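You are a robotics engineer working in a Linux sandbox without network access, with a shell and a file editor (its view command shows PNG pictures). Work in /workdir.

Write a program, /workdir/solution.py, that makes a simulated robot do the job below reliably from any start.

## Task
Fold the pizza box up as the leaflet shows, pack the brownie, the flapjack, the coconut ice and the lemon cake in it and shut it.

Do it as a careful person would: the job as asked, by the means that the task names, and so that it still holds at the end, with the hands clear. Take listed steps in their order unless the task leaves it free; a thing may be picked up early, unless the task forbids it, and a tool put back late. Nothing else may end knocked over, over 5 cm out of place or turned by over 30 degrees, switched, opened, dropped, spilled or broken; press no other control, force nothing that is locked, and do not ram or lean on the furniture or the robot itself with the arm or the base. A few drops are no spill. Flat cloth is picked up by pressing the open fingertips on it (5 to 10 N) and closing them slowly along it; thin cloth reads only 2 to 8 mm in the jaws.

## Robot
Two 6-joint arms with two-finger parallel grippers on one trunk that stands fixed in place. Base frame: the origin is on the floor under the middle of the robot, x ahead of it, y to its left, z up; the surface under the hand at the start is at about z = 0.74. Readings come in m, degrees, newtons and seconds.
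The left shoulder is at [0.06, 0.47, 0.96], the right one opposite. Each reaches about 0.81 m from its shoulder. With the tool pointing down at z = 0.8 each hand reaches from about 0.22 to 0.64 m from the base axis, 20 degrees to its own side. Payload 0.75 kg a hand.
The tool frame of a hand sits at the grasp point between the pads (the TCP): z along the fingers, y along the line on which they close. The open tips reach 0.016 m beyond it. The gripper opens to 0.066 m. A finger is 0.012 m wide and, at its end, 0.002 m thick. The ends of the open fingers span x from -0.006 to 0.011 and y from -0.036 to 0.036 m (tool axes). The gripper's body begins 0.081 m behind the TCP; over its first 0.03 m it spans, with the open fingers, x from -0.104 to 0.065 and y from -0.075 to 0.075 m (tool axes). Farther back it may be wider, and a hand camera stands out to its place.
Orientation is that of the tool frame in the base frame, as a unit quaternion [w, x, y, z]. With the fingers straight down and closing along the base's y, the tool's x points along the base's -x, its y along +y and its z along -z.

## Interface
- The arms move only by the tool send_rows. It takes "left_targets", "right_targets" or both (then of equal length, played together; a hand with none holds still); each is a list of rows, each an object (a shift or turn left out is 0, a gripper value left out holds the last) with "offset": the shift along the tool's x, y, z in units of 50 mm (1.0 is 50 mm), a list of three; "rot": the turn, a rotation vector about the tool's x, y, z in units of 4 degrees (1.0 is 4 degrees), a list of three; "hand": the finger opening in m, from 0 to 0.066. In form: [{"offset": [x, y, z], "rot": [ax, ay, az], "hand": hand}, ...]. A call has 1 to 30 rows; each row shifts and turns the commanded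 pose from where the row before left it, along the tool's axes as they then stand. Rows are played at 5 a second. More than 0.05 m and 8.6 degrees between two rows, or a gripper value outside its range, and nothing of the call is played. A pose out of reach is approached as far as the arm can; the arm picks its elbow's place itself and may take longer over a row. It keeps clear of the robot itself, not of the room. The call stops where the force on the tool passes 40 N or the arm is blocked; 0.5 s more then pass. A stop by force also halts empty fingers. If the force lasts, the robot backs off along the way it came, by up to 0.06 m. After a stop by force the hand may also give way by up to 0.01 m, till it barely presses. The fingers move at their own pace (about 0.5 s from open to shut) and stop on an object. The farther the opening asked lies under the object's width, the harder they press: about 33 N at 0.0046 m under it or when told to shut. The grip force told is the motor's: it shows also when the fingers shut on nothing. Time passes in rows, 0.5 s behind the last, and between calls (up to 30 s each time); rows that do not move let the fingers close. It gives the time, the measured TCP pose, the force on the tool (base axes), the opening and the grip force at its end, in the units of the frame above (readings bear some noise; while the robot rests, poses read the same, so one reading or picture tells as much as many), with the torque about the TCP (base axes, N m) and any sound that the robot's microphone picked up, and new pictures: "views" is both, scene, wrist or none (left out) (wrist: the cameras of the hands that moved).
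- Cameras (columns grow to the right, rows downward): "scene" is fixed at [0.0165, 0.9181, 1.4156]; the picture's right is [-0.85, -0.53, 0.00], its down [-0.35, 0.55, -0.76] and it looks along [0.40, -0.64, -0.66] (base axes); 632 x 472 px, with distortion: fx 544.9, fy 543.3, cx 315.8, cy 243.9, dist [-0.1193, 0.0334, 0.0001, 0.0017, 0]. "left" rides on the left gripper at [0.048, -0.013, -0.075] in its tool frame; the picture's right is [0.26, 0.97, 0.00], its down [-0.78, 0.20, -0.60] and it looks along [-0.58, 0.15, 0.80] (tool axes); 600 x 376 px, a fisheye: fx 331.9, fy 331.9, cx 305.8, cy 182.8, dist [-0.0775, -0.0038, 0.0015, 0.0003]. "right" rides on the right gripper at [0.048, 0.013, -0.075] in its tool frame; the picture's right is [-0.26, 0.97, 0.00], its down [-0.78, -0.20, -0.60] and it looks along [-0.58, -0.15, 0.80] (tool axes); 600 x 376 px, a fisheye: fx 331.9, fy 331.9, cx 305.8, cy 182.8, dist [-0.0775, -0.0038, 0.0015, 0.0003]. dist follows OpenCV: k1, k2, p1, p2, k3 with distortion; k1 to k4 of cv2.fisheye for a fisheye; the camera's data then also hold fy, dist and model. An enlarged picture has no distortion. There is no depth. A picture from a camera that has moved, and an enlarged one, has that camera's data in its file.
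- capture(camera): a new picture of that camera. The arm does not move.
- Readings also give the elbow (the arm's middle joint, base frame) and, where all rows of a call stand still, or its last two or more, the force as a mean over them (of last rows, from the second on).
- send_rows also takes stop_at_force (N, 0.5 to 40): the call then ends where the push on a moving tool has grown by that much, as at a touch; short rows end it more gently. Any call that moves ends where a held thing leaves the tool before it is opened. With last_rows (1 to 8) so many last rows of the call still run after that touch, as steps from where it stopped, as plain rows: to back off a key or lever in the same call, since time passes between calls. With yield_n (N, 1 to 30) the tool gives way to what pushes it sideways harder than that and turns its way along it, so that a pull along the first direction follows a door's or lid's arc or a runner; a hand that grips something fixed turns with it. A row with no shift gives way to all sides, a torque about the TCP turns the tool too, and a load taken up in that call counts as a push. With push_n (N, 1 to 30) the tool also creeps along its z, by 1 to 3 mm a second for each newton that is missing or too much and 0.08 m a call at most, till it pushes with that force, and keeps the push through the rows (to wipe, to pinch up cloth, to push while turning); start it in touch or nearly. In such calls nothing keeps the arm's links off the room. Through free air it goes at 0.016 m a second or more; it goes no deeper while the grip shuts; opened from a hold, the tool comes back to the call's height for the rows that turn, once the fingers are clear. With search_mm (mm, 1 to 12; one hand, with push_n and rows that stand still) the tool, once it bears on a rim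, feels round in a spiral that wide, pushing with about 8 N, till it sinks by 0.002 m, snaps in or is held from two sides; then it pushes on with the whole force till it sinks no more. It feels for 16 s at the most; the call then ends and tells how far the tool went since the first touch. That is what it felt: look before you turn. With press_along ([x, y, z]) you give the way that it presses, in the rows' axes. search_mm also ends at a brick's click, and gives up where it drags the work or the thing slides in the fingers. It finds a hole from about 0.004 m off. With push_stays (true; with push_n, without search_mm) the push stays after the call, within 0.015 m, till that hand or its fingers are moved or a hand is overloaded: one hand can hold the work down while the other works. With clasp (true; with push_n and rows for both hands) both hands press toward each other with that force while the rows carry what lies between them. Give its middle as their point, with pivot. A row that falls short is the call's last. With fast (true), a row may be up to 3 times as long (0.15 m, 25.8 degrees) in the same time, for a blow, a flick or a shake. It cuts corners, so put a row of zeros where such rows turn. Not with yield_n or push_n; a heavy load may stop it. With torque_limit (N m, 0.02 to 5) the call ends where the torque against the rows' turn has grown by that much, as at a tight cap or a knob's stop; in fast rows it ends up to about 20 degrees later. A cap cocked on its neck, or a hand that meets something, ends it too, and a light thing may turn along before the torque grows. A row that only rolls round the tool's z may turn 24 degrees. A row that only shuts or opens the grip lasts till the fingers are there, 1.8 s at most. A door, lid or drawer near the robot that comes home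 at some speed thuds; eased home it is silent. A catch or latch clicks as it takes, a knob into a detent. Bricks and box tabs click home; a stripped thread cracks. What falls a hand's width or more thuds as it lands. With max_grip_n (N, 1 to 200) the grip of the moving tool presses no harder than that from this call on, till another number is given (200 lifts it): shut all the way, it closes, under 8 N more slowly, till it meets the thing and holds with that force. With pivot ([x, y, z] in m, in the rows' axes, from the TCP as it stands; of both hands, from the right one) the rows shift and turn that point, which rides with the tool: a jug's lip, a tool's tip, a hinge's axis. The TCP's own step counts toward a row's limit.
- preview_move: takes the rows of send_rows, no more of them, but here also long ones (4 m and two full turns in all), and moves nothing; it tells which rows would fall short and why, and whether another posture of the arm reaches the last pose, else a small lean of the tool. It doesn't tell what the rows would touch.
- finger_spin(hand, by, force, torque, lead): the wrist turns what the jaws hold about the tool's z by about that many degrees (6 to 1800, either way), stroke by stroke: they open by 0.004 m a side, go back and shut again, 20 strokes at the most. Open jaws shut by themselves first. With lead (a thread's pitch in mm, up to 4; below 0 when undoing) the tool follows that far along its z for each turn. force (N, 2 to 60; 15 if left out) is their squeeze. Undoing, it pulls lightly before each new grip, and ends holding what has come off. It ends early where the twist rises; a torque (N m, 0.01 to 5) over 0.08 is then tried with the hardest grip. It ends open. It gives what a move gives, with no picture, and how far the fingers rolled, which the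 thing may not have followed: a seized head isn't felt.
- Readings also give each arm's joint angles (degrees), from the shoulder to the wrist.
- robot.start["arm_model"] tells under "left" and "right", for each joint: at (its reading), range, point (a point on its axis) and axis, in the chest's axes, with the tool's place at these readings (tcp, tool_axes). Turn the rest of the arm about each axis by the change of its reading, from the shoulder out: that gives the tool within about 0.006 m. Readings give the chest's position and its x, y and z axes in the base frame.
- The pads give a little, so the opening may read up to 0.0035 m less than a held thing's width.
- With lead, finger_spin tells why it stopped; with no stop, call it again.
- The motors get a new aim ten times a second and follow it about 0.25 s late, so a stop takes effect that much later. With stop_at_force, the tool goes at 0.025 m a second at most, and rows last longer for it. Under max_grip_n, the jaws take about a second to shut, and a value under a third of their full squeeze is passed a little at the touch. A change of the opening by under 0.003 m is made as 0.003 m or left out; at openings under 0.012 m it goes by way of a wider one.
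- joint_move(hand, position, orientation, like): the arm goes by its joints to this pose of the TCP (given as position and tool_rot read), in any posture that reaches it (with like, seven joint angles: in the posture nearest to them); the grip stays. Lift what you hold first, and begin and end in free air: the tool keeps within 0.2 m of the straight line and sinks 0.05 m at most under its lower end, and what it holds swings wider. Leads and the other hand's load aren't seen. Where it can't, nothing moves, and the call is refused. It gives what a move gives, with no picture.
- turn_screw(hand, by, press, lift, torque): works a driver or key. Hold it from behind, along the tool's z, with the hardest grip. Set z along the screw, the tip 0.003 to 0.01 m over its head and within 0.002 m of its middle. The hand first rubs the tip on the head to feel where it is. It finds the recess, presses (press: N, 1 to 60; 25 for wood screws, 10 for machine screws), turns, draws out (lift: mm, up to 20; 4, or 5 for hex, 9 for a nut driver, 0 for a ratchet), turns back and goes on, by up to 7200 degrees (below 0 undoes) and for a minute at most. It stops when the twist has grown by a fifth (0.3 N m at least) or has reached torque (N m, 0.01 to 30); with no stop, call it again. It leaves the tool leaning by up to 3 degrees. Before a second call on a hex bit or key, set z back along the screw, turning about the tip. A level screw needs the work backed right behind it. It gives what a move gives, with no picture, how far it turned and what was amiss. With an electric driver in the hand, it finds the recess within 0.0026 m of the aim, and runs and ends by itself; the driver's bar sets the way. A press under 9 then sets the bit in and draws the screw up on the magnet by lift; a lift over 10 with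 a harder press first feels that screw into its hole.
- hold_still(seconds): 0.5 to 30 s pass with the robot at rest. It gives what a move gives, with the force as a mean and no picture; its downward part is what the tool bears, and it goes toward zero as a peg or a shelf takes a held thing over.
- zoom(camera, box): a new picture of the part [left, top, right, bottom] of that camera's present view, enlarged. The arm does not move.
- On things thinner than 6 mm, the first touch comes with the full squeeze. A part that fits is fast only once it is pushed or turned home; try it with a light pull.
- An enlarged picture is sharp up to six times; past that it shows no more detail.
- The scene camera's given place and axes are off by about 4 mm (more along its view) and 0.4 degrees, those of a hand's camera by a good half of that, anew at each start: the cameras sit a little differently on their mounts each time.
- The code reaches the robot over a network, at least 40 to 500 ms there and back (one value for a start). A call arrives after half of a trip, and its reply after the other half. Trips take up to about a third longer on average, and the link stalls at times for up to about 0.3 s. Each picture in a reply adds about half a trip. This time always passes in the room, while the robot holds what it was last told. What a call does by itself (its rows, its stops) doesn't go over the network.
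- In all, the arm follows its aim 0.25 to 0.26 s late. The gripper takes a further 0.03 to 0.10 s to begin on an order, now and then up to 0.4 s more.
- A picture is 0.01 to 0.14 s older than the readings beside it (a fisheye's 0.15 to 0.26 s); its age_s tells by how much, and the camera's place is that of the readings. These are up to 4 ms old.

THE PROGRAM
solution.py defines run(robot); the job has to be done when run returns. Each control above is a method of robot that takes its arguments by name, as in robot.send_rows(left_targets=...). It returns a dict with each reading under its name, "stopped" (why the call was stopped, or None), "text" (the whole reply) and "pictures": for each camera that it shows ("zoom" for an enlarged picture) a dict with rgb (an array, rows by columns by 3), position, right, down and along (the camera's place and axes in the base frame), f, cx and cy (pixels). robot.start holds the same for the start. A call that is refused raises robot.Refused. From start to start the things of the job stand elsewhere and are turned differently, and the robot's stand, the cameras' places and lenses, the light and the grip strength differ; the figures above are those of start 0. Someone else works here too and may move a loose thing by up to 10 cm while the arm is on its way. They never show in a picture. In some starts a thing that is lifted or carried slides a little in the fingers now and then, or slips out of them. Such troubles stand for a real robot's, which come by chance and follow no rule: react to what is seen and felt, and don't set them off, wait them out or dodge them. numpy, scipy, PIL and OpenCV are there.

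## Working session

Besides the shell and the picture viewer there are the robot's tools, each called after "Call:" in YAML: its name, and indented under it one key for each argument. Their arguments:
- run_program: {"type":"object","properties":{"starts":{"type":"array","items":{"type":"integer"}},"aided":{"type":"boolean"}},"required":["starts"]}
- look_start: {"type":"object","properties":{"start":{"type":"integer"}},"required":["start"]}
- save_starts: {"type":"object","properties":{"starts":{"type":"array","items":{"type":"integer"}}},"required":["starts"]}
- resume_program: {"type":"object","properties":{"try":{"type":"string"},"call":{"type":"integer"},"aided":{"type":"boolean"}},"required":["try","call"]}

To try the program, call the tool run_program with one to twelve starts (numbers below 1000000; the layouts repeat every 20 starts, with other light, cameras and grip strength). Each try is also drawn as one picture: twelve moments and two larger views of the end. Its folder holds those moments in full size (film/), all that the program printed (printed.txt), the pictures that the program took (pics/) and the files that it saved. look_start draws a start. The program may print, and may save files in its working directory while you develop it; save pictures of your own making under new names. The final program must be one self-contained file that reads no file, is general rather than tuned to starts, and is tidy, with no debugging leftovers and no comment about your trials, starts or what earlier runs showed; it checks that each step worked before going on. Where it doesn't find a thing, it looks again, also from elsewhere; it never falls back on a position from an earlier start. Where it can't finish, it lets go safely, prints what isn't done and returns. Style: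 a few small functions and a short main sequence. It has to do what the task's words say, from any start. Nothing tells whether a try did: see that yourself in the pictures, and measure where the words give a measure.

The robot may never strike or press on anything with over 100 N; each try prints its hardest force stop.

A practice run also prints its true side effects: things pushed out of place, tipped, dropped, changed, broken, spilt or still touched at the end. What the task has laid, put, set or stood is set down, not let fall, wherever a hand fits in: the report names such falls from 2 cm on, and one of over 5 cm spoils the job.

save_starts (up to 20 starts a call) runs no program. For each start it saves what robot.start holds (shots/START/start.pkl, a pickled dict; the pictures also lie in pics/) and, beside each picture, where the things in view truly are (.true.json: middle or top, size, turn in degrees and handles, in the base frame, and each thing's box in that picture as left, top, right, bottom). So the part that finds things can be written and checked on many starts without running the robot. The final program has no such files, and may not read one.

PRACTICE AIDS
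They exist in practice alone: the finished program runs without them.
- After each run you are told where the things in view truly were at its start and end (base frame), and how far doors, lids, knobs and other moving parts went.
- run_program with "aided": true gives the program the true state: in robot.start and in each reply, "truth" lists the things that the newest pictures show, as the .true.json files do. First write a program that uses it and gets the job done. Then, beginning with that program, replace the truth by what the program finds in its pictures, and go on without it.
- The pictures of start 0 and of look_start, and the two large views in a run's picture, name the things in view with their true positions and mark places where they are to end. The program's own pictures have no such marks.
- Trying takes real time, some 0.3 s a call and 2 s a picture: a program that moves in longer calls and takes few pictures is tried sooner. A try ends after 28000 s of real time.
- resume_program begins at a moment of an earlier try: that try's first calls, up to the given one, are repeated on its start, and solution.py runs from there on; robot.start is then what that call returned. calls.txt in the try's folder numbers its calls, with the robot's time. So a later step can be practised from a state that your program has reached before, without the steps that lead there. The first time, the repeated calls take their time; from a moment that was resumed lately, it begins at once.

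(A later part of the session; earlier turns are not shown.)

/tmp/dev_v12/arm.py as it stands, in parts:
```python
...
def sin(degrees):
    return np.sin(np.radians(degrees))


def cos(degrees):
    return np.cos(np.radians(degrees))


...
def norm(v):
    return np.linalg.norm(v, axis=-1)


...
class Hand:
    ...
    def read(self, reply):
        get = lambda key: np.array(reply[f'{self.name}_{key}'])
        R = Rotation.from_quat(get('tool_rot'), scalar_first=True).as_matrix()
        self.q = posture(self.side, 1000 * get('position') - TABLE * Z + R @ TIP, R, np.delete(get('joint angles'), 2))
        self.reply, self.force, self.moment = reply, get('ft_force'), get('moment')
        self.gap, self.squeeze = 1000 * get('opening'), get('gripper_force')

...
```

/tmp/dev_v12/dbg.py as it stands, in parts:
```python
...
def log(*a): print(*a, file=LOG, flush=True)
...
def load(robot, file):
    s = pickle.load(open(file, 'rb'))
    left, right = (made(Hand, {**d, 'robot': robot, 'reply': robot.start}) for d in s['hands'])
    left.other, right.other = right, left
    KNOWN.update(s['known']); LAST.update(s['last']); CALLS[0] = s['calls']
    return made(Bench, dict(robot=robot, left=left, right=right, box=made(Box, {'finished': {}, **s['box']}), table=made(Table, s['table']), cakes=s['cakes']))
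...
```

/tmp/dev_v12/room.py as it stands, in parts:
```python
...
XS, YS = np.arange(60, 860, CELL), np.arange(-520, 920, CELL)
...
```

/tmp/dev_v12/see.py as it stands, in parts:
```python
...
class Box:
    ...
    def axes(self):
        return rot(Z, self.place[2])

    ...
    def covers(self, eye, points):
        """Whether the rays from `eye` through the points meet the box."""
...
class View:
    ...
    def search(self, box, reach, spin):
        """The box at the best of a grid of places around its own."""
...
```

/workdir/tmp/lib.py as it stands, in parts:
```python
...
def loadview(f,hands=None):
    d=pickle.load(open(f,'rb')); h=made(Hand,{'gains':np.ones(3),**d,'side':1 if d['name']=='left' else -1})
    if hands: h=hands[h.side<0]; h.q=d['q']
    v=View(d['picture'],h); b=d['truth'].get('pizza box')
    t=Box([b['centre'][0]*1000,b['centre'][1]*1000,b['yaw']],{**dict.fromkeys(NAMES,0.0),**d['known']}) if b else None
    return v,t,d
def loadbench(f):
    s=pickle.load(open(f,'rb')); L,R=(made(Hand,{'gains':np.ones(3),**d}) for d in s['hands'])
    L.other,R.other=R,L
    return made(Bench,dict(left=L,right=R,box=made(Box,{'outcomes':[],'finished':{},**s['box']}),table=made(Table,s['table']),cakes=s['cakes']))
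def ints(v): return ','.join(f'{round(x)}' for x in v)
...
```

```bash
cd /workdir && grep -A60 -- '--- shut_lid' runs/075_start204/log.txt | grep -v MOVED | cut -c1-200 | head -40; echo; grep -A60 -- '--- shut_lid' runs/075_start215/log.txt | grep -v MOVED | cut -c1-200 | head -40; echo;  grep -A60 -- '--- shut_lid' runs/075_start210/log.txt | grep -v MOVED | cut -c1-200 | head -40; ls runs/075_start204/ | head -30; ls runs/075_start204/film
```

```text
--- shut_lid
l#1066 @378,155,213 e5,4,-3 F2,-3,2 M1,2 a-4,2 g65.9/0
l#1067 @378,155,213 e5,4,-3 F3,-4,0 M1,5 a-5,2 g65.9/0
  seen 1068 [360,40,-6] e3,-4,-1 n96,0 F=90 T=77 I=102 B=37 fl=54(+4) NS=90 nw=91(-4) nf=90 nb=96 FS=89 fw=83(+4) ff=90 fb=97
  room 20 31 
l#1069 @407,387,213 e1,3,-3 F3,0,0 M5,2 a-2,-1 g0.0/25
l#1070 @407,387,67 e2,2,-4 F1,0,2 M-1,5 a-4,0 g0.0/25
l#1072 @366,60,80 e5,2,-1 F-1,1,2 M-3,-1 a-5,1 g0.0/25 B=87 lid=7 [352,-31,-6]
r#1073 @351,-58,163 e-1,2,1 F-2,-3,0 M-6,1 a-2,-1 g50.0/0
r#1074 @351,-58,163 e-1,2,0 F-3,-3,1 M-4,-1 a-1,-1 g50.0/0
  UNSEEN 1075 [352,-31,-6] e11,67,-1 n0,96 F=90 T=77 I=102 B=87 lid=7(+61) fl=54(+5) NS=90 nw=91(-4) nf=90 nb=96 FS=89 fw=83(+4) ff=90 fb=97
l#1076 @371,62,79 e5,4,-2 F-2,2,0 M-3,-2 a-2,1 g0.0/25
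l#1077 @371,62,79 e5,4,-2 F-3,2,0 M-3,-4 a-4,2 g27.9/0 B=83 lid=5 [350,-43,-7]
l#1078 @372,70,125 e4,4,-5 F0,1,-2 M2,-6 a-3,5 g27.9/0 B=79
r#1079 @280,-410,210 e0,0,2 F2,2,0 M-2,-2 a0,-3 g65.9/0
l#1080 @280,410,270 e2,4,-3 F2,0,0 M-6,-6 a-6,-2 g65.9/0 lid=-0 [350,-44,-7]
l#1081 @378,155,271 e3,6,-3 F-2,3,0 M0,0 a-1,2 g65.9/0 B=36 fb=97
l#1082 @378,155,271 e3,5,-3 F-2,3,-1 M-1,1 a0,1 g65.9/0
l#1083 @378,155,271 e3,5,-2 F-3,2,-1 M0,-1 a0,-1 g65.9/0
  seen 1084 [350,-44,-7] e3,-4,-1 n109,2 F=90 T=77 I=102 B=36 fl=54(+4) NS=90 nw=91(-4) nf=90 nb=96 FS=89 fw=83(+4) ff=90 fb=97
  room 20 19 
l#1085 @403,302,271 e4,5,-2 F4,0,1 M4,4 a-2,0 g0.0/25
l#1086 @403,302,67 e4,6,-3 F0,0,0 M0,2 a-1,1 g0.0/25
l#1088 @356,-25,80 e9,-1,3 F0,1,0 M-3,2 a-8,-7 g0.0/25 B=87 lid=7 [341,-115,-8]
r#1089 @339,-142,163 e-1,-1,1 F-2,-2,-1 M-5,3 a-3,-1 g50.0/0
r#1090 @339,-142,163 e0,-1,1 F-2,-2,0 M-6,0 a-2,-1 g50.0/0
  UNSEEN 1091 [341,-115,-8] e12,67,0 n0,90 F=90 T=77 I=102 B=87 lid=7(+61) fl=53(+5) NS=90 nw=91(-4) nf=90 nb=96 FS=89 fw=83(+4) ff=90 fb=97
l#1092 @365,-25,83 e5,3,-2 F-3,2,2 M-3,2 a-4,0 g0.0/25
l#1093 @365,-25,83 e6,4,-3 F-4,3,0 M-1,1 a-2,3 g27.9/0 B=82 lid=6 [339,-130,-8]
l#1094 @366,-17,125 e6,5,-4 F-1,0,-2 M-2,-4 a1,1 g27.9/0 B=77
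r#1095 @280,-410,210 e0,-2,0 F2,2,1 M2,-1 a-1,-5 g65.9/0
l#1096 @280,410,271 e4,3,-4 F2,-1,0 M-3,-6 a-3,-3 g65.9/0 lid=1 [339,-131,-8]
l#1097 @280,410,270 e3,4,-3 F1,0,1 M1,9 a-2,-1 g65.9/0
l#1098 @370,70,270 e3,6,-3 F-4,4,-2 M3,-2 a2,1 g65.9/0 B=36
l#1099 @370,70,270 e4,5,-3 F-4,4,-2 M-4,-4 a3,1 g65.9/0
  seen 1100 [339,-131,-8] e0,-4,-2 n113,11 F=90 T=77 I=102 B=36 lid=1 fl=53(+5) NS=90 nw=91(-4) nf=90 nb=96 FS=89 fw=83(+4) ff=90 fb=97
  room 15 3 
l#1101 @400,214,270 e4,5,-2 F2,0,0 M1,5 a-5,-1 g0.0/23
l#1102 @400,214,67 e3,4,-1 F1,0,1 M6,3 a-2,2 g0.0/23
l#1104 @343,-111,80 e5,3,-3 F-3,5,1 M-2,0 a-2,1 g0.0/23 B=87 lid=8 [327,-196,-10]

--- shut_lid
l#994 @307,248,215 e0,-3,-1 F2,-2,0 M3,5 a-3,0 g66.1/0
l#995 @307,248,215 e0,-2,-1 F1,-2,1 M2,4 a-2,1 g66.1/0
  seen 996 [284,130,-7] e8,0,0 n109,1 F=90 T=77 I=102 B=36 lid=2 fl=52(+4) NS=91 nw=87 nf=90 nb=97 FS=90 fw=87 ff=90 fb=97
  room 20 21 
l#997 @336,481,215 e0,-1,-1 F0,0,1 M5,-6 a0,0 g0.0/25
l#998 @336,481,67 e-1,-1,1 F1,0,0 M-4,8 a-2,3 g0.0/26
  STOP 1000 stopped in row 12 (left hand): the force on the tool passed its limit at 40 N (the reading
  STOPPED the left arm was held up
l#1001 @304,135,128 e0,0,0 F-1,1,0 M4,4 a-1,-1 g0.0/0 B=91 nb=100 lid=39 nw=85 fl=51 [285,104,-6]
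l#1002 @280,410,270 e-1,0,1 F1,-1,0 M-3,-3 a-3,-1 g66.1/0 B=40 nb=98 lid=16 [283,103,-5]
l#1003 @307,249,271 e0,1,1 F-1,2,-1 M3,2 a-2,-5 g66.1/0
l#1004 @307,249,271 e0,0,1 F-2,2,-2 M5,-1 a-2,-5 g66.1/0
  seen 1005 [283,103,-5] e8,0,-1 n106,15 F=90 T=77 I=102 B=40 lid=16 fl=51(+7) NS=90 nw=85 nf=90 nb=98 FS=90 fw=87 ff=90 fb=98
  carry 350,160,0
l#1006 @378,94,271 e-3,2,0 F-3,4,-2 M0,-4 a1,-3 g33.9/0
l#1007 @378,94,80 e-2,0,0 F1,-1,1 M1,4 a-1,0 g33.9/0
l#1008 @378,94,30 e-2,0,-1 F0,-1,0 M1,4 a1,-1 g33.9/0
l#1009 @378,94,30 e-2,1,-2 F0,-1,4 M1,5 a-1,0 g1.7/33 [282,103,-5]
l#1010 @437,160,30 e-1,1,-1 F-2,1,-2 M-18,-6 a2,1 g1.7/33 [342,162,0]
l#1011 @437,160,30 e-1,1,-1 F-1,0,-1 M3,-4 a1,1 g21.7/0
l#1012 @437,160,80 e0,1,-1 F0,0,-1 M-4,0 a1,-1 g21.7/0
l#1013 @350,280,251 e0,-1,2 F1,-2,1 M-1,-1 a0,-1 g65.8/0
l#1014 @350,280,251 e-1,0,1 F2,-2,0 M0,2 a1,-1 g65.8/0
  seen 1015 [342,162,0] e8,0,0 n117,0 F=90 T=77 I=102 B=40 lid=16 fl=51(+7) NS=90 nw=85 nf=90 nb=98 FS=90 fw=87 ff=90 fb=98
  room 20 36 
l#1016 @349,499,251 e-1,-1,-2 F2,2,0 M1,-1 a1,0 g0.0/24
l#1017 @349,499,102 e-3,-2,0 F0,-1,1 M1,6 a-2,2 g0.0/23
  STOP 1019 stopped in row 9 (left hand): the force on the tool passed its limit at 46 N (the readings
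  STOPPED the left arm was held up
l#1020 @360,177,117 e0,0,0 F0,0,1 M-7,4 a0,1 g0.0/0 fb=102 B=91 NS=88 nb=102 lid=38 nw=78 [346,134,0]
l#1021 @280,410,270 e1,0,1 F1,-1,1 M-3,-3 a0,-3 g65.5/0 fb=98 B=42 nb=98 lid=18 [346,131,1]
l#1022 @349,282,271 e1,1,-1 F-2,2,-1 M5,1 a1,-1 g65.5/0
l#1023 @349,282,271 e1,0,-1 F-2,2,-1 M0,7 a1,-2 g65.5/0
  seen 1024 [346,131,1] e7,-1,0 n90,5 F=90 T=77 I=102 B=42 lid=18 fl=52(+6) NS=88 nw=78(+9) nf=90 nb=98 FS=90 fw=87 ff=90 fb=98
  carry 370,146,0
l#1025 @266,129,271 e-1,0,1 F-2,3,-1 M-6,-1 a2,-1 g33.6/0 I=102
l#1026 @266,129,80 e0,-2,0 F1,0,1 M0,5 a2,-1 g33.6/0
l#1027 @266,129,30 e-1,-1,-1 F0,-1,1 M2,4 a2,-1 g33.6/0
l#1028 @266,129,30 e-1,-2,-3 F0,-1,6 M8,-11 a1,-1 g2.0/34 [344,131,1]

--- shut_lid
l#929 @315,168,217 e-3,1,-2 F1,-3,0 M-2,4 a-1,2 g66.0/0
l#930 @315,168,217 e-4,2,-2 F2,-3,1 M-1,5 a-1,0 g66.0/0
l#931 @315,168,217 e-4,2,-2 F2,-3,0 M1,-1 a0,1 g66.0/0
  seen 932 [314,47,-1] e2,1,1 n121,0 F=90 T=78 I=101 B=38 fl=52(+4) NS=89 nw=83(+4) nf=90 nb=97 FS=89 fw=87 ff=90 fb=97
  room 20 47 
l#933 @317,403,217 e1,1,0 F2,0,1 M3,1 a2,-2 g0.0/23
l#934 @317,403,67 e-4,2,1 F1,0,1 M0,5 a2,1 g0.0/23
l#936 @316,72,80 e1,-2,3 F-1,1,4 M2,3 a-6,-4 g0.0/23 B=91 nw=87 lid=66 [314,46,-1]
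r#937 @316,-46,163 e-2,1,0 F-2,-3,0 M-6,3 a-3,-3 g50.0/0
r#938 @316,-46,163 e-1,2,0 F-2,-2,0 M-3,-1 a-2,-3 g50.0/0
  seen 939 [314,46,-1] e3,-1,1 n85,0 F=90 T=78 I=101 B=91 lid=66 fl=52 NS=89 nw=87 nf=90 nb=97 FS=89 fw=87 ff=90 fb=97
r#940 @317,-50,109 e1,1,2 F0,-1,3 M-2,3 a0,-6 g49.9/0 lid=68
r#941 @317,-50,109 e0,0,0 F1,0,2 M-2,3 a1,-6 g50.0/0
r#942 @317,-35,99 e3,-3,-1 F-2,-4,2 M5,0 a-2,-2 g52.7/0 B=86 lid=77 [315,59,-1]
l#943 @318,180,32 e-1,2,-1 F0,0,0 M2,3 a1,1 g0.0/23 nb=92 fb=92 [315,60,-1]
l#944 @317,140,32 e0,2,-2 F-2,3,2 M3,-2 a3,1 g0.0/22 B=89 lid=73 [314,47,0]
r#945 @317,-29,96 e1,0,0 F1,2,-1 M-6,5 a-1,-6 g42.1/0 fl=63 [314,46,0]
r#946 @317,-21,92 e2,-1,-1 F-2,-5,1 M-1,-1 a-2,-4 g45.4/1 fl=76
r#947 @317,-13,89 e2,-2,-1 F-1,-4,0 M-6,-1 a-3,-3 g45.4/1 fl=89
r#948 @317,-9,88 e2,-2,-1 F-2,-6,1 M-8,3 a-3,-3 g45.4/1 fl=99
r#949 @317,-9,79 e2,0,1 F0,-3,2 M-13,3 a0,-4 g48.8/1 lid=77 fl=102
r#950 @317,-8,72 e2,0,0 F0,-4,3 M-2,0 a1,-4 g49.0/2 lid=80
r#951 @317,-7,65 e1,-1,-1 F-1,-5,4 M0,3 a-3,-3 g52.6/2 B=87 nb=89 fb=89 lid=84 fl=99 [314,45,0]
r#952 @317,-21,68 e2,-1,1 F2,4,0 M0,2 a1,-3 g49.4/0 fl=92
r#953 @317,-35,69 e1,1,1 F2,4,0 M1,3 a0,-6 g42.8/1 [313,41,-1]
r#954 @317,-52,64 e-1,2,2 F2,4,-1 M2,3 a1,-5 g40.0/1 lid=86 [313,40,-1]
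r#955 @317,-54,51 e0,2,0 F1,1,2 M-2,6 a0,-5 g43.2/1 lid=90 fl=89
r#956 @317,-52,44 e0,0,0 F-2,-3,3 M4,8 a-3,-6 g46.2/0 lid=93 fl=87
r#957 @317,-50,38 e2,0,0 F-1,-1,2 M-6,0 a2,-4 g52.2/0 I=102 lid=94 fl=85
l#958 @318,200,72 e-1,-1,-2 F2,-1,-2 M0,2 a-1,2 g0.0/23
l#959 @280,410,270 e3,5,1 F2,-1,0 M-5,-2 a-4,-4 g66.0/0
r#960 @317,-52,144 e-1,-1,-2 F0,-1,-2 M4,0 a-2,-3 g48.2/0
r#961 @280,-410,210 e0,-2,1 F2,1,1 M1,-2 a-3,-7 g66.0/0
l#962 @317,165,270 e-3,2,-4 F-2,2,-2 M-4,-2 a4,0 g66.0/0
l#963 @317,165,270 e-2,2,-4 F-2,2,-1 M-7,1 a4,-1 g66.0/0
  seen 964 [313,40,-1] e1,1,1 n140,0 F=90 T=76 I=102 B=88 lid=94(-9) fl=86(-27) NS=90 nw=88 nf=90 nb=90(+7) FS=90 fw=88 ff=90 fb=90(+7)
l#965 @315,161,125 e-1,2,-2 F0,0,1 M3,2 a1,-2 g66.0/0
l#966 @315,161,125 e-1,2,-3 F1,0,2 M5,3 a1,-2 g66.0/0
  seen 967 [313,40,-1] e2,2,1 n137,0 F=90 T=76 I=102 B=88 lid=94(-7) fl=86(-27) NS=90 nw=88 nf=90 nb=90(+7) FS=90 fw=88 ff=90 fb=90(+7)
calls.txt
ck_fold_ears.pkl
ck_fold_front.pkl
ck_fold_lid.pkl
ck_fold_sides.pkl
ck_lock_front.pkl
ck_pack.pkl
ck_raise_lid.pkl
ck_survey.pkl
data.pkl
film
film.png
log.txt
pics
printed.txt
solution.py
view0007.pkl
view0010.pkl
view0013.pkl
view0016.pkl
view0019.pkl
view0022.pkl
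view0025.pkl
view0028.pkl
view0031.pkl
view0034.pkl
view0038.pkl
view0041.pkl
view0044.pkl
view0047.pkl
00_0s.png
01_55s.png
02_95s.png
03_160s.png
04_263s.png
05_420s.png
06_578s.png
07_793s.png
08_984s.png
09_1210s.png
10_1419s.png
11_1734s.png
```

```bash
cd /workdir && cat > tmp/w1.py <<'EOF'
import glob,re,pickle,sys
for d in sorted(glob.glob('/workdir/runs/07[025]_start*')+glob.glob('/workdir/runs/069_start*')):
    out=[]
    for ck in ('lock_front','fold_lid','raise_lid','pack','shut_lid'):
        try: s=pickle.load(open(f'{d}/ck_{ck}.pkl','rb'))
        except Exception as e: continue
        k=s['known']
        out.append(f"{k['near side']:.1f}/{k['far side']:.1f}")
        if ck=='pack': out.append(f"w {k['near wing']:.0f}/{k['far wing']:.0f}")
    t=open(d+'/log.txt').read()
    m=t.split('--- shut_lid')
    if len(m)>1:
        b=re.search(r'seen \d+ \[(.*?)\]',m[1]); p=re.search(r'l#\d+ @\d+,-?\d+,80 .*',m[1])
        out.append(b[1]+' -> '+(p[0].split('/')[1][2:] if p else ''))
    print(d.split('/')[-1],*out)
EOF
python3 tmp/w1.py
```

```text
069_start100 88.8/88.8 88.8/88.6 88.5/88.6 88.5/88.6 w 84/89 89.7/89.7 304,48,1 ->  B=91 nw=87 lid=67
069_start101 88.8/88.8 89.1/88.6 88.6/88.6 88.6/88.8 w 84/87 288,38,-7 ->  B=91 lid=69 nw=87
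069_start103
069_start104 88.8/88.8 89.8/88.6 88.6/88.6
069_start106 88.8/88.8 88.6/88.8 88.7/88.7 88.7/88.7 w 88/86 89.7/89.6 280,33,1 ->  B=91 lid=66 [280,28,1]
069_start108 88.8/88.8 88.6/88.8 88.7/88.8 88.9/88.8 w 89/89 336,25,0 ->  B=91 lid=66 [336,26,0]
069_start109 88.8/88.8 88.6/88.6 88.5/88.6
069_start111 88.8/88.8 88.6/88.6 88.6/88.6 88.6/88.7 w 85/85 89.6/89.6 286,32,-8 ->  B=91 lid=68 fw=87 nw=87 [287,33,-8]
069_start112 88.8/88.8 88.9/88.6 88.6/88.6
069_start114 88.9/88.9 89.0/88.6 88.6/88.6 88.6/89.0 w 86/83 308,74,-8 ->  B=91 lid=65 fw=87
069_start115 88.8/88.8 89.3/88.6 89.2/88.6
069_start118
070_start103 88.8/88.8 89.7/88.6 89.4/88.6 89.5/88.6 w 89/88 89.5/89.4 346,83,7 ->  B=91 lid=68 [346,84,7]
070_start118 88.8/88.8 89.1/88.6 88.5/88.6 89.4/88.6 w 90/88 89.5/89.5 363,20,1 ->  B=91 lid=67
070_start122 89.4/88.8 89.1/88.8 88.6/88.7 88.6/88.7 w 90/84 89.6/89.6 311,78,0 ->  B=91 lid=66 fw=87 [311,79,0]
070_start125 88.9/88.9 89.0/88.7 88.6/88.6
070_start127 88.8/88.8 89.2/88.6 88.6/88.6 88.6/88.7 w 86/86 89.5/89.5 295,78,-8 ->  B=91 lid=68 [295,79,-8]
070_start130 88.8/88.8 89.4/88.6 88.8/88.6 88.7/89.1 w 90/88 89.5/89.5 310,59,-8 ->  B=91 lid=69 [310,60,-8]
070_start132 88.8/88.8 88.6/88.6 88.6/88.6 88.6/88.6 w 88/86 89.5/89.5 318,145,0 ->  B=91 lid=68 [318,146,0]
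070_start133 88.8/88.8 89.4/88.6 89.0/88.6 89.0/88.6 w 87/87 89.5/89.5 313,57,-9 ->  B=91 lid=67 [313,58,-9]
070_start135 88.8/88.8 88.9/88.6 88.8/88.6 88.8/89.4 w 85/87 89.5/89.5 301,143,7 ->  B=91 nw=87 lid=69 [301,144,7]
070_start136 88.9/88.9 89.4/88.6 89.3/88.6 88.5/88.8 w 85/85 89.6/89.6 333,50,-9 ->  B=91 lid=68 nw=87 fw=87 [333,51,-9]
070_start137 88.8/88.8 88.6/88.6 88.6/88.6 88.6/88.6 w 88/88 89.4/89.4 308,61,-8 ->  B=91 lid=68 [308,62,-8]
070_start139 88.8/88.8 89.0/88.6 88.9/88.6
072_start160 88.8/88.8 89.6/88.6 88.5/88.6 88.5/88.6 w 83/90 89.7/89.7 300,59,8 ->  B=91 nw=87 lid=67 fl=49
072_start161 88.9/88.9 89.1/88.6 88.8/88.6 88.7/88.8 w 87/88 89.6/89.6 313,92,-15 ->  B=91 lid=70 [313,93,-15]
072_start162 88.8/88.8 88.6/88.6 88.6/88.6 88.6/89.1 w 87/86 89.6/89.6 319,80,-16 ->  B=91 lid=67 [319,81,-16]
072_start163 88.8/88.8 89.5/88.6 89.1/88.6 89.2/88.6 w 84/85 89.4/89.4 328,89,-1 ->  B=91 nw=87 lid=66 fw=87
072_start165 88.8/88.8 88.6/88.6 88.6/88.6 88.6/89.0 w 88/88 89.7/89.6 293,79,8 ->  B=91 lid=69 [293,80,8]
072_start166 88.8/88.8 89.4/88.6 89.2/88.6 89.2/88.8 w 87/86 89.6/89.6 310,48,8 ->  B=91 lid=68
072_start172 88.8/88.8 89.1/88.6 88.6/88.6 88.6/89.2 w 84/85 89.5/89.5 366,157,0 ->  B=91 fw=87 lid=68 nw=87 [366,158,0]
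072_start174 81.4/79.2
072_start175 88.9/88.9 89.4/88.6 89.2/88.6 89.2/89.1 w 86/90 89.5/89.5 299,114,-24 ->  B=91 lid=69 [299,115,-24]
072_start177 88.8/88.8 89.1/88.6 89.1/88.6 89.3/88.6 w 88/83 89.5/89.6 327,45,-7 ->  B=91 lid=69 fw=87 fl=50 [327,45,-8]
072_start178 88.8/88.8 88.8/88.6 88.5/88.6 89.4/88.6 w 88/94 89.5/89.5 361,35,-8 ->  B=91 lid=63 [358,19,-8]
072_start179 88.8/88.8 89.2/88.6 89.1/88.6 89.3/88.6 w 91/87 89.5/89.6 335,67,-31 ->  B=87 lid=7 [298,5,-30]
075_start201 88.8/88.8 89.1/88.6 88.5/88.6 88.8/88.9 w 86/90 89.5/89.5 325,94,-30 ->  B=91 lid=70 [325,95,-30]
075_start204 88.8/88.8 89.7/88.6 88.6/88.6 89.8/88.6 w 91/83 360,40,-6 ->  B=87 lid=7 [352,-31,-6]
075_start207
075_start208 88.8/88.8 88.6/88.6 88.6/88.6 88.8/88.6 w 86/90 89.4/89.4 354,23,-1 ->  B=91 lid=67 [354,23,0]
075_start209 88.9/88.9 89.5/88.6 88.6/88.6 88.6/88.7 w 89/83 89.5/89.5 316,51,0 ->  B=91 lid=67 fw=87 [315,50,0]
075_start210 88.8/88.8 88.8/88.6 88.8/88.6 88.7/88.8 w 83/87 89.6/89.6 314,47,-1 ->  B=91 nw=87 lid=66 [314,46,-1]
075_start211 88.8/88.8 88.6/88.6 88.6/88.6 88.6/88.7 w 91/85 89.5/89.5 314,52,-1 ->  B=91 lid=68 fw=87
075_start212 88.8/88.8 89.3/88.6 88.6/88.6 88.6/89.3 w 89/89 89.6/89.6 278,122,6 ->  B=91 lid=68 [277,121,6]
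075_start213 88.8/88.8 89.8/88.6 88.6/88.6 88.6/88.6 w 91/82 89.4/89.4 325,57,-9 ->  B=91 lid=68 fw=87 [325,58,-9]
075_start214 88.8/88.8 89.1/88.6 89.1/88.6 89.1/88.7 w 89/84 89.6/89.5 327,50,-9 ->  B=91 lid=67 fw=87 [327,49,-9]
075_start215 88.8/88.8 89.2/88.6 89.2/88.6 91.1/89.8 w 87/87 284,130,-7 -> 
075_start216 82.0/82.7
```

```bash
cd /workdir && R=075 ./sum.sh 207 216 | cut -c1-1500; grep -n -A12 -- '--- fold_ears' runs/075_start207/log.txt | cut -c1-220; grep -n -B3 -A25 'UNSEEN' runs/075_start216/log.txt | cut -c1-200 | head -60
```

```text
#207
 survey: [ 7.8 -2.4  0.1] cakes 0.69 8,-4 7,-4 8,-5 9,-5 @64
 sides: | [321,216,16] r39 FS=16 r82 FS=31 r143 FS=76 | > UNSEEN156(38,87) [377,188,7] r39 NS=17 UNSEEN191(65,34) UNSEEN194(130,41) UNSEEN197(70,23) r84 UNSEEN222(38,47) NS=33(+9) UNSEEN225(86,56) UNSEEN228(46,36) r136 UNSEEN254(72,29) NS=77(-5) UNSEEN257(89,47) UNSEEN260(67,32) UNSEEN266(72,35) UNSEEN272(60,30) UNSEEN275(99,43) TROUBLE Trouble('the box is not to be seen clearly')
 lid: | r45 UNSEEN306(30,140) fw=19 STOPslip r157 fw=68 r156 fw=85 | > UNSEEN364(27,129) [366,189,-7] UNSEEN367(23,132) r45 UNSEEN402(21,106) nw=20 UNSEEN405(12,51) UNSEEN408(17,96) r99 UNSEEN431(10,52) nw=40(+11) UNSEEN434(29,77) UNSEEN437(24,55) UNSEEN440(33,52) UNSEEN443(16,88) UNSEEN446(40,68) UNSEEN449(12,45) UNSEEN452(28,85) TROUBLE Trouble('the box is not to be seen clearly')
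#216
 survey: [-4.6 -1.9 -0.1] cakes 0.73 -3,-1 -1,0 -1,-2 -2,0 @64
 sides: | [255,65,-6] r39 FS=17 r84 FS=29 room0,-1 GUARD135 r115 GUARD138 [233,74,-8] FS=65 > [355,146,7] r139 FS=84 | UNSEEN177(98,31) > [400,105,15] FS=84(-15) r25 UNSEEN223(43,30) NS=8 FS=83(-27) r62 NS=31 FS=83(-41) room20,-4 r141 UNSEEN266(40,35) NS=82(-8) FS=83(-32) UNSEEN272(64,27) UNSEEN278(53,31) UNSEEN284(61,28) UNSEEN287(94,39) TROUBLE Trouble('the box is not to be seen clearly')
 lid: | > [381,108,16] r28 fw=10 r79 fw=32 r159 fw=89 | > UNSEEN388(47,129) [406,105,8] UNSEEN391(33,189) r45 nw=22 UNSEEN430(79,37) UNSEEN433(57,57) STOPslip r98 UNSEEN457(76,36) nw=62(-12) UNSEEN460(53,60) r156 UNSEEN481(70,36) nw=86 UNSEEN484(53,51) UNSEEN487(67,45) nw=86(-9) r159 UNSEEN511(90,31) UNSEEN514(35,105) UNSEEN517(76,57) | r47 fl=23(+16) r112 fl=58(-6) @581
181--- near side
182-l#175 @254,128,125 e0,-1,1 F2,-3,-1 M4,-3 a-2,0 g66.0/0
183-l#176 @254,128,125 e0,0,1 F2,-4,0 M2,0 a-2,0 g66.0/0
184:  UNSEEN 177 [355,146,7] e-5,-5,0 n98,31 FS=84
185-l#178 @290,211,240 e-1,-1,0 F0,0,-1 M-2,-5 a0,0 g66.0/0
186-l#179 @290,211,240 e-1,-1,1 F0,-1,-1 M-1,-3 a-1,-1 g66.0/0
187-  seen 180 [355,146,7] e-4,-3,0 n135,1 FS=84
188-l#181 @210,165,125 e1,-1,1 F0,-1,2 M7,0 a-1,1 g66.0/0
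189-l#182 @210,165,125 e1,-1,1 F0,0,1 M5,4 a0,2 g66.0/0
190-  seen 183 [355,146,7] e-5,-2,0 n110,23 FS=84
191-  carry 400,104,16
192-l#184 @429,154,110 e-1,1,0 F-3,1,1 M0,4 a1,3 g34.0/0
193-l#185 @429,154,79 e1,1,1 F0,0,1 M3,3 a3,0 g34.0/0
194-l#186 @429,154,29 e1,1,1 F0,0,2 M5,-3 a1,0 g34.0/0 [354,146,7]
195-l#187 @429,154,29 e2,2,0 F1,-1,2 M0,4 a0,-1 g1.9/31 FS=110 [359,147,7]
196-l#188 @476,126,29 e-2,0,0 F-3,3,1 M-11,5 a2,0 g1.9/31 [405,106,15]
197-l#189 @476,126,29 e0,1,0 F-2,3,0 M1,0 a3,0 g21.9/0 FS=92 [402,106,15]
198-l#190 @476,126,79 e0,0,-1 F0,0,-2 M-1,0 a2,-1 g21.9/0 FS=84 [400,105,15]
199-l#191 @307,77,125 e0,0,1 F2,-3,-1 M-2,-7 a1,-2 g66.0/0
200-l#192 @307,77,125 e0,0,1 F2,-4,-2 M-3,-2 a1,-2 g66.0/0
201-  seen 193 [400,105,15] e-5,-3,0 n95,21 FS=84(-15)
202-  room 20 24 [0,1]
203-l#194 @290,74,113 e0,0,1 F2,-4,-2 M4,-3 a0,-1 g66.0/0
204-l#195 @290,74,9 e1,2,0 F0,0,1 M5,6 a-1,1 g66.0/0
205-l#196 @290,74,1 e1,3,1 F2,0,18 M-17,48 a3,1 g65.7/0
206-l#197 @290,74,1 e1,3,1 F0,0,26 M0,29 a2,3 g65.5/0
207-  share 0.3
208-l#198 @290,74,1 e1,3,1 F-1,1,27 M2,9 a2,3 g65.5/0
209-  share 0.5
--
240-l#220 @290,74,108 e-1,1,0 F0,0,-2 M-3,-1 a2,0 g65.8/0 [405,109,14]
241-l#221 @418,108,125 e1,3,-1 F-3,4,0 M-4,-3 a2,1 g65.8/0
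242-l#222 @418,108,125 e1,2,0 F-2,4,0 M-6,2 a2,0 g65.8/0
243:  UNSEEN 223 [405,109,14] e-10,-7,1 n43,30 NS=8 FS=83(-15)
244-l#224 @302,77,125 e-1,0,0 F2,-4,-1 M3,3 a4,0 g65.8/0
245-l#225 @302,77,125 e-1,-1,0 F2,-3,0 M5,-1 a1,-2 g65.8/0
246-  seen 226 [405,109,14] e-5,-4,1 n70,18 NS=8 FS=83(-27)
247-  room 20 8 [0,1]
248-l#227 @295,78,113 e1,1,1 F1,-1,0 M4,6 a1,-4 g65.8/0
249-l#228 @295,78,16 e1,2,1 F1,0,1 M2,2 a0,2 g65.8/0
250-l#229 @295,78,2 e1,2,0 F1,1,19 M39,-54 a1,-1 g66.0/0
251-l#230 @297,78,2 e1,3,1 F-1,2,20 M26,-50 a2,-2 g61.1/2
252-l#231 @297,78,2 e1,3,1 F0,1,21 M25,-66 a2,1 g60.6/7
253-l#232 @298,79,4 e0,2,1 F-4,1,24 M30,-70 a1,0 g60.3/8 NS=14
254-l#233 @298,79,7 e0,2,1 F-4,0,24 M21,-68 a2,-1 g59.8/7 NS=21
255-l#234 @299,79,11 e0,2,1 F-5,1,23 M30,-70 a2,-3 g58.9/7 NS=29
256-l#235 @301,79,15 e1,2,1 F1,-5,16 M22,-44 a-2,0 g57.8/7 NS=38
257-l#236 @303,80,19 e1,2,1 F-2,-5,20 M27,-29 a1,-2 g56.5/5 NS=46
258-l#237 @305,80,22 e2,2,1 F-2,-3,27 M20,-33 a1,0 g55.2/4 NS=55
259-l#238 @307,81,24 e3,2,0 F-6,1,26 M23,-17 a0,2 g54.1/4 NS=61
260-l#239 @309,81,26 e3,2,0 F-5,1,24 M17,-16 a1,1 g53.7/3 NS=64 [406,109,14]
261-  reached 62 from 7
262-l#240 @308,81,24 e3,2,1 F-2,4,14 M36,-17 a1,3 g53.9/3
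263-l#241 @295,78,4 e-1,2,1 F1,0,7 M11,-14 a1,3 g66.0/0 NS=31 [405,109,14]
264-l#242 @295,78,108 e-1,-1,0 F0,0,-2 M-2,4 a0,-1 g66.0/0 [405,110,14]
265-l#243 @307,81,125 e-1,1,0 F-1,0,-2 M-6,2 a4,2 g66.0/0
266-l#244 @307,81,125 e0,1,0 F0,0,-2 M-5,-3 a4,2 g66.0/0
267-  seen 245 [405,110,14] e-5,-3,0 n65,19 NS=31 FS=83(-41)
268-  room 20 -4 [0,1]
--
```

```bash
cd /workdir && cat tmp/v2.py tmp/lib.py; python3 tmp/v2.py 075:207:156 075:207:191 075:207:194 075:207:306 075:216:177 075:216:223 075:216:272 075:216:391
```

```text
exec(open('/workdir/tmp/lib.py').read())
def show(tag):
    run,n,c=tag.split(':'); v,t,s=loadview(f'/workdir/runs/{run}_start{n}/view{int(c):04d}.pkl'); b=made(Box,{'outcomes':[],'finished':{},**s['box']})
    fits=[]; old=View.agreement
    def ag(box): r=old(v,box); fits.append((box,r)); return r
    v.agreement=ag; ok=v.follow(b,*((0,0) if s['name']=='right' else ())); seen,n=fits[-1]
    im=np.clip(v.rgb,0,255)[...,::-1].astype('u1').copy()
    _,p,away=seen.outline(v.eye); i,o=(v.sample(v.kind,v.project(p+k*away),0) for k in (-3,3))
    for (x,y),a,b_ in zip(v.project(p),i,o):
        col=(0,255,0) if a>0 and b_<0 else (0,0,255) if a<0 else (255,0,255) if b_>0 else (255,255,255)
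        cv2.circle(im,(int(round(x)),int(round(y))),1 if col[1] else 2,col,-1)
    cv2.putText(im,f'{tag} {ok} {ints(n)}',(5,370),0,.6,(0,255,255),2); return im
tags=sys.argv[1:]
if not tags or tags[0].isdigit():
    R=[r for r in pickle.load(open('/workdir/tmp/v1.pkl','rb')) if not r['ok']]
    tags=[r['tag'] for r in R[int(tags[0])::max(1,len(R)//12)]][:12]
sheet([show(t) for t in tags],4,size=(450,282))
import sys,glob,pickle,os,json
for f in ('arm','see','cake','cal','room','ops','lid','pack','main'): exec(open(f'/workdir/dev/{f}.py').read())
sys.path.insert(0,'/workdir/tmp'); from viz import sheet
np.set_printoptions(suppress=True, linewidth=200, precision=1)
def made(cls, d):
    o = cls.__new__(cls); vars(o).update(d); return o
def loadview(f,hands=None):
    d=pickle.load(open(f,'rb')); h=made(Hand,{'gains':np.ones(3),**d,'side':1 if d['name']=='left' else -1})
    if hands: h=hands[h.side<0]; h.q=d['q']
    v=View(d['picture'],h); b=d['truth'].get('pizza box')
    t=Box([b['centre'][0]*1000,b['centre'][1]*1000,b['yaw']],{**dict.fromkeys(NAMES,0.0),**d['known']}) if b else None
    return v,t,d
def loadbench(f):
    s=pickle.load(open(f,'rb')); L,R=(made(Hand,{'gains':np.ones(3),**d}) for d in s['hands'])
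    L.other,R.other=R,L
    return made(Bench,dict(left=L,right=R,box=made(Box,{'outcomes':[],'finished':{},**s['box']}),table=made(Table,s['table']),cakes=s['cakes']))
def ints(v): return ','.join(f'{round(x)}' for x in v)
SH={'near side': 'NS', 'far side': 'FS', 'near front ear': 'nf', 'far front ear': 'ff', 'near back ear': 'nb', 'far back ear': 'fb', 'front': 'F', 'top': 'T', 'inner': 'I','back': 'B', 'lid': 'lid', 'near wing': 'nw', 'far wing': 'fw', 'flap': 'fl', 'floor': ''}

def survey_of(run,n):
    d=f'/workdir/runs/{run}_start{n}'; b=loadbench(d+'/ck_survey.pkl'); calls=pickle.load(open(d+'/ck_survey.pkl','rb'))['calls']
    V=[loadview(f,(b.left,b.right))[0] for f in sorted(glob.glob(d+'/view*')) if int(f[-8:-4])<=calls]
    if run=='059':
        for v in V[:16]: v.develop(); v.balance()
        for v in V: v.develop()
    return b,V
def cloud(gap):
    B=lambda x0,x1,y0,y1,z0,z1: np.stack(np.meshgrid(*[np.linspace(a,b,int(abs(b-a)/8)+2) for a,b in ((x0,x1),(y0,y1),(z0,z1))]),-1).reshape(-1,3)
    P=[B(-22,18,-75,75,-114,-88),B(40,64,-28,28,-110,-86),B(-115,-30,-24,24,-154,-105),B(-35,35,-35,35,-260,-114)]
    for z in np.arange(0,88,8): 
        w=min(28,6+.344*z); P+=[B(-w,w,s*gap/2,s*(gap/2+2+min(26,.445*z)),-z,-z) for s in (1,-1)]
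    return np.concatenate(P)
def apart(a,b):
    from scipy.spatial import cKDTree
    return cKDTree(a[0]+cloud(a[2] or 0)@a[1].T).query(b[0]+cloud(b[2] or 0)@b[1].T)[0].min()
```

View /workdir/tmp/a.png

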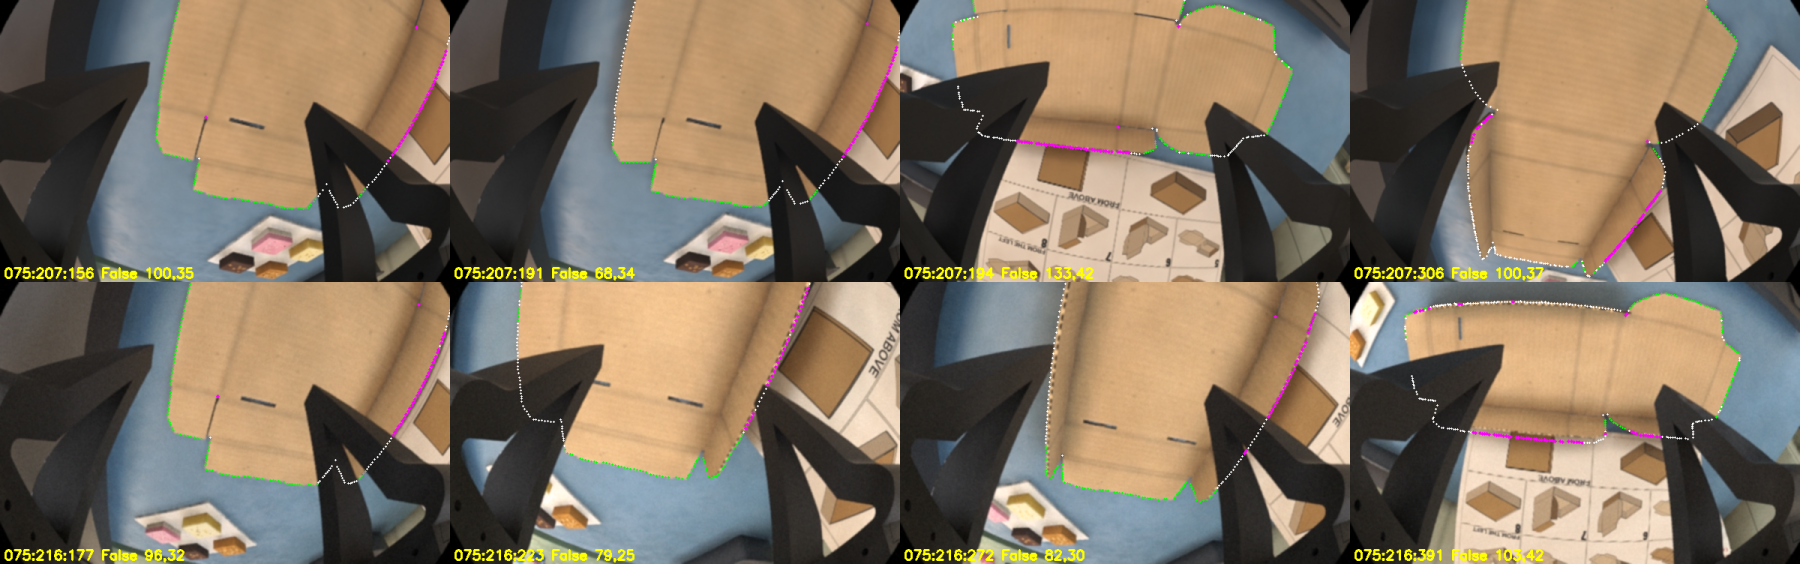

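```bash
cd /workdir && cat > tmp/c1.py <<'EOF'
exec(open('/workdir/tmp/lib.py').read())
def rays(v,step=6):
    ys,xs=np.mgrid[3:376:step,3:600:step]; c=v.picture
    pts=np.stack([xs,ys],-1).reshape(-1,1,2).astype(np.float64)
    K=np.array([[c['f'],0,c['cx']],[0,c['fy'],c['cy']],[0,0,1]])
    d=(pts[:,0]-(c['cx'],c['cy']))/(c['f'],c['fy']); td=norm(d); t=td.copy()
    for _ in range(6): t=td/np.polyval([*c['dist'][3::-1],1],t*t)
    r=np.c_[d/td[:,None]*np.sin(t)[:,None],np.cos(t)]@v.axes.T
    return xs.ravel(),ys.ravel(),r,xs.shape
for d in sorted(glob.glob('/workdir/runs/07[025]_start*')+glob.glob('/workdir/runs/069_start*')):
    try: b=loadbench(d+'/ck_survey.pkl')
    except Exception: continue
    card,paper,first,cw,pw,fw=[],[],[],[],[],[]
    for f in sorted(glob.glob(d+'/view*'))[:60]:
        v,t,s=loadview(f)
        if s['name']!='left' or not t: continue
        call=int(f[-8:-4])
        if call<64: v,t,s=loadview(f,(b.left,b.right))
        xs,ys,r,shape=rays(v); hit=t.covers(v.eye,v.eye+100*r).reshape(shape)
        inside=ndimage.binary_erosion(hit,iterations=4).ravel(); outside=~ndimage.binary_dilation(hit,iterations=4).ravel()
        w=v.warmth[ys,xs]; rgb=v.rgb[ys,xs]; bright=rgb[:,0]>70
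        # leaflet face: x = far + .36 z
        far=np.interp(250,YS,b.table.far); k=(far+0.36*v.eye[2]-v.eye[0]+10)/(r[:,0]-0.36*r[:,2]); P=v.eye+k[:,None]*r
        leaf=(k>0)&(P[:,2]>20)&(P[:,2]<220)&(P[:,1]>130)&(P[:,1]<380)&outside&(rgb[:,1]>110)
        (fw if call<64 else cw).append(w[inside&bright]); pw.append(w[leaf])
    if not cw: continue
    cw,pw,fw=map(np.concatenate,(cw,pw,fw))
    print(d.split('/')[-1],'flat',ints(1000*np.percentile(fw,[2,10,50])),' card',ints(1000*np.percentile(cw,[1,3,10,50,90])),' paper',ints(1000*np.percentile(pw,[10,50,70])) if len(pw)>50 else '-', ints(100*b.left.gains))
EOF
python3 tmp/c1.py
```

```text
069_start100 flat 71,132,138  card 69,120,134,142,159  paper 25,37,89 103,100,98
069_start101 flat 109,130,136  card 42,119,131,139,153  paper 38,49,76 100,100,100
069_start104 flat 117,132,137  card 112,130,135,143,154  paper 33,43,58 99,100,100
069_start106 flat 104,126,133  card 81,111,129,137,149  paper 30,38,57 94,101,105
069_start108 flat 116,130,135  card 105,126,131,138,153  paper 34,49,59 98,100,102
069_start109 flat 116,130,136  card 79,124,132,139,152  paper 28,35,45 103,100,97
069_start111 flat 98,125,133  card 38,111,127,134,146  paper 32,49,60 99,101,100
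069_start112 flat 63,126,135  card 94,126,133,139,149  paper 35,40,67 103,100,97
069_start114 flat 38,131,137  card 57,119,133,140,154  paper 33,49,62 100,100,100
069_start115 flat 97,128,135  card 89,120,131,139,150  paper 34,42,59 97,100,102
070_start103 flat 37,104,121  card 60,81,117,146,169  paper 24,28,54 96,99,105
070_start118 flat 58,124,134  card 45,94,127,138,159  paper 35,46,61 100,100,99
070_start122 flat 100,145,151  card 96,139,149,156,166  paper 44,55,66 98,99,103
070_start125 flat 133,148,154  card 119,144,151,158,167  paper 47,59,76 99,100,101
070_start127 flat 112,135,143  card 75,126,135,145,163  paper 33,47,72 101,100,99
070_start130 flat 43,122,133  card 36,86,128,137,155  paper 36,52,98 102,101,97
070_start132 flat 93,136,153  card 117,143,150,157,168  paper 51,58,85 98,100,102
070_start133 flat 135,152,158  card 103,142,154,161,174  paper 61,69,111 96,101,103
070_start135 flat 37,116,142  card 50,81,128,149,166  paper 23,39,61 97,101,102
070_start136 flat 103,138,149  card 79,131,143,151,163  paper 57,66,109 110,99,91
070_start137 flat 123,148,156  card 91,138,148,156,168  paper 53,62,69 100,101,99
070_start139 flat 130,152,159  card 110,139,154,161,169  paper 56,74,109 102,99,98
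072_start160 flat 116,144,150  card 96,140,146,152,167  paper 59,66,75 106,99,95
072_start161 flat 128,146,151  card 101,137,148,154,165  paper 49,65,99 97,102,101
072_start162 flat 125,150,156  card 69,142,152,160,170  paper 58,66,72 100,101,99
072_start163 flat 132,146,151  card 102,142,148,155,166  paper 45,56,64 105,99,96
072_start165 flat 126,148,153  card 90,135,148,155,165  paper 54,62,68 106,99,95
072_start166 flat 115,142,149  card 104,133,145,152,163  paper 48,62,104 97,100,103
072_start172 flat 120,145,159  card 127,148,155,163,173  paper 55,62,71 98,99,103
072_start174 flat 134,148,154  card 112,142,150,158,173  paper 39,56,65 96,100,104
072_start175 flat 47,128,140  card 42,81,133,142,158  paper 25,48,80 106,99,95
072_start177 flat 44,114,129  card 61,101,120,142,162  paper 5,35,46 98,99,103
072_start178 flat 136,147,152  card 128,144,149,155,167  paper 49,60,75 102,100,98
072_start179 flat 120,150,158  card 71,134,152,160,173  paper 58,66,82 105,99,96
075_start201 flat 98,148,154  card 62,139,150,158,173  paper 55,65,83 101,100,99
075_start204 flat 89,142,148  card 66,127,143,150,167  paper 46,61,72 100,100,100
075_start207 flat 122,154,163  card 138,152,156,162,171  paper 69,75,81 109,98,92
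075_start208 flat 135,150,155  card 130,147,153,159,170  paper 52,57,64 102,100,98
075_start209 flat 133,145,150  card 124,142,147,153,164  paper 48,52,56 102,99,99
075_start210 flat 129,145,152  card 69,135,146,153,166  paper 57,66,100 106,101,93
075_start211 flat 115,146,161  card 117,143,155,162,172  paper 64,71,74 103,100,98
075_start212 flat 89,151,159  card 135,151,157,163,171  paper 50,54,74 98,100,102
075_start213 flat 107,146,152  card 58,130,148,155,175  paper 62,81,121 101,99,100
075_start214 flat 126,148,154  card 111,144,150,157,168  paper 58,66,82 105,100,95
075_start215 flat 117,145,151  card 88,134,148,155,165  paper 31,57,75 105,101,95
075_start216 flat 103,138,154  card 108,136,147,154,168  paper 63,72,107 103,100,96
```

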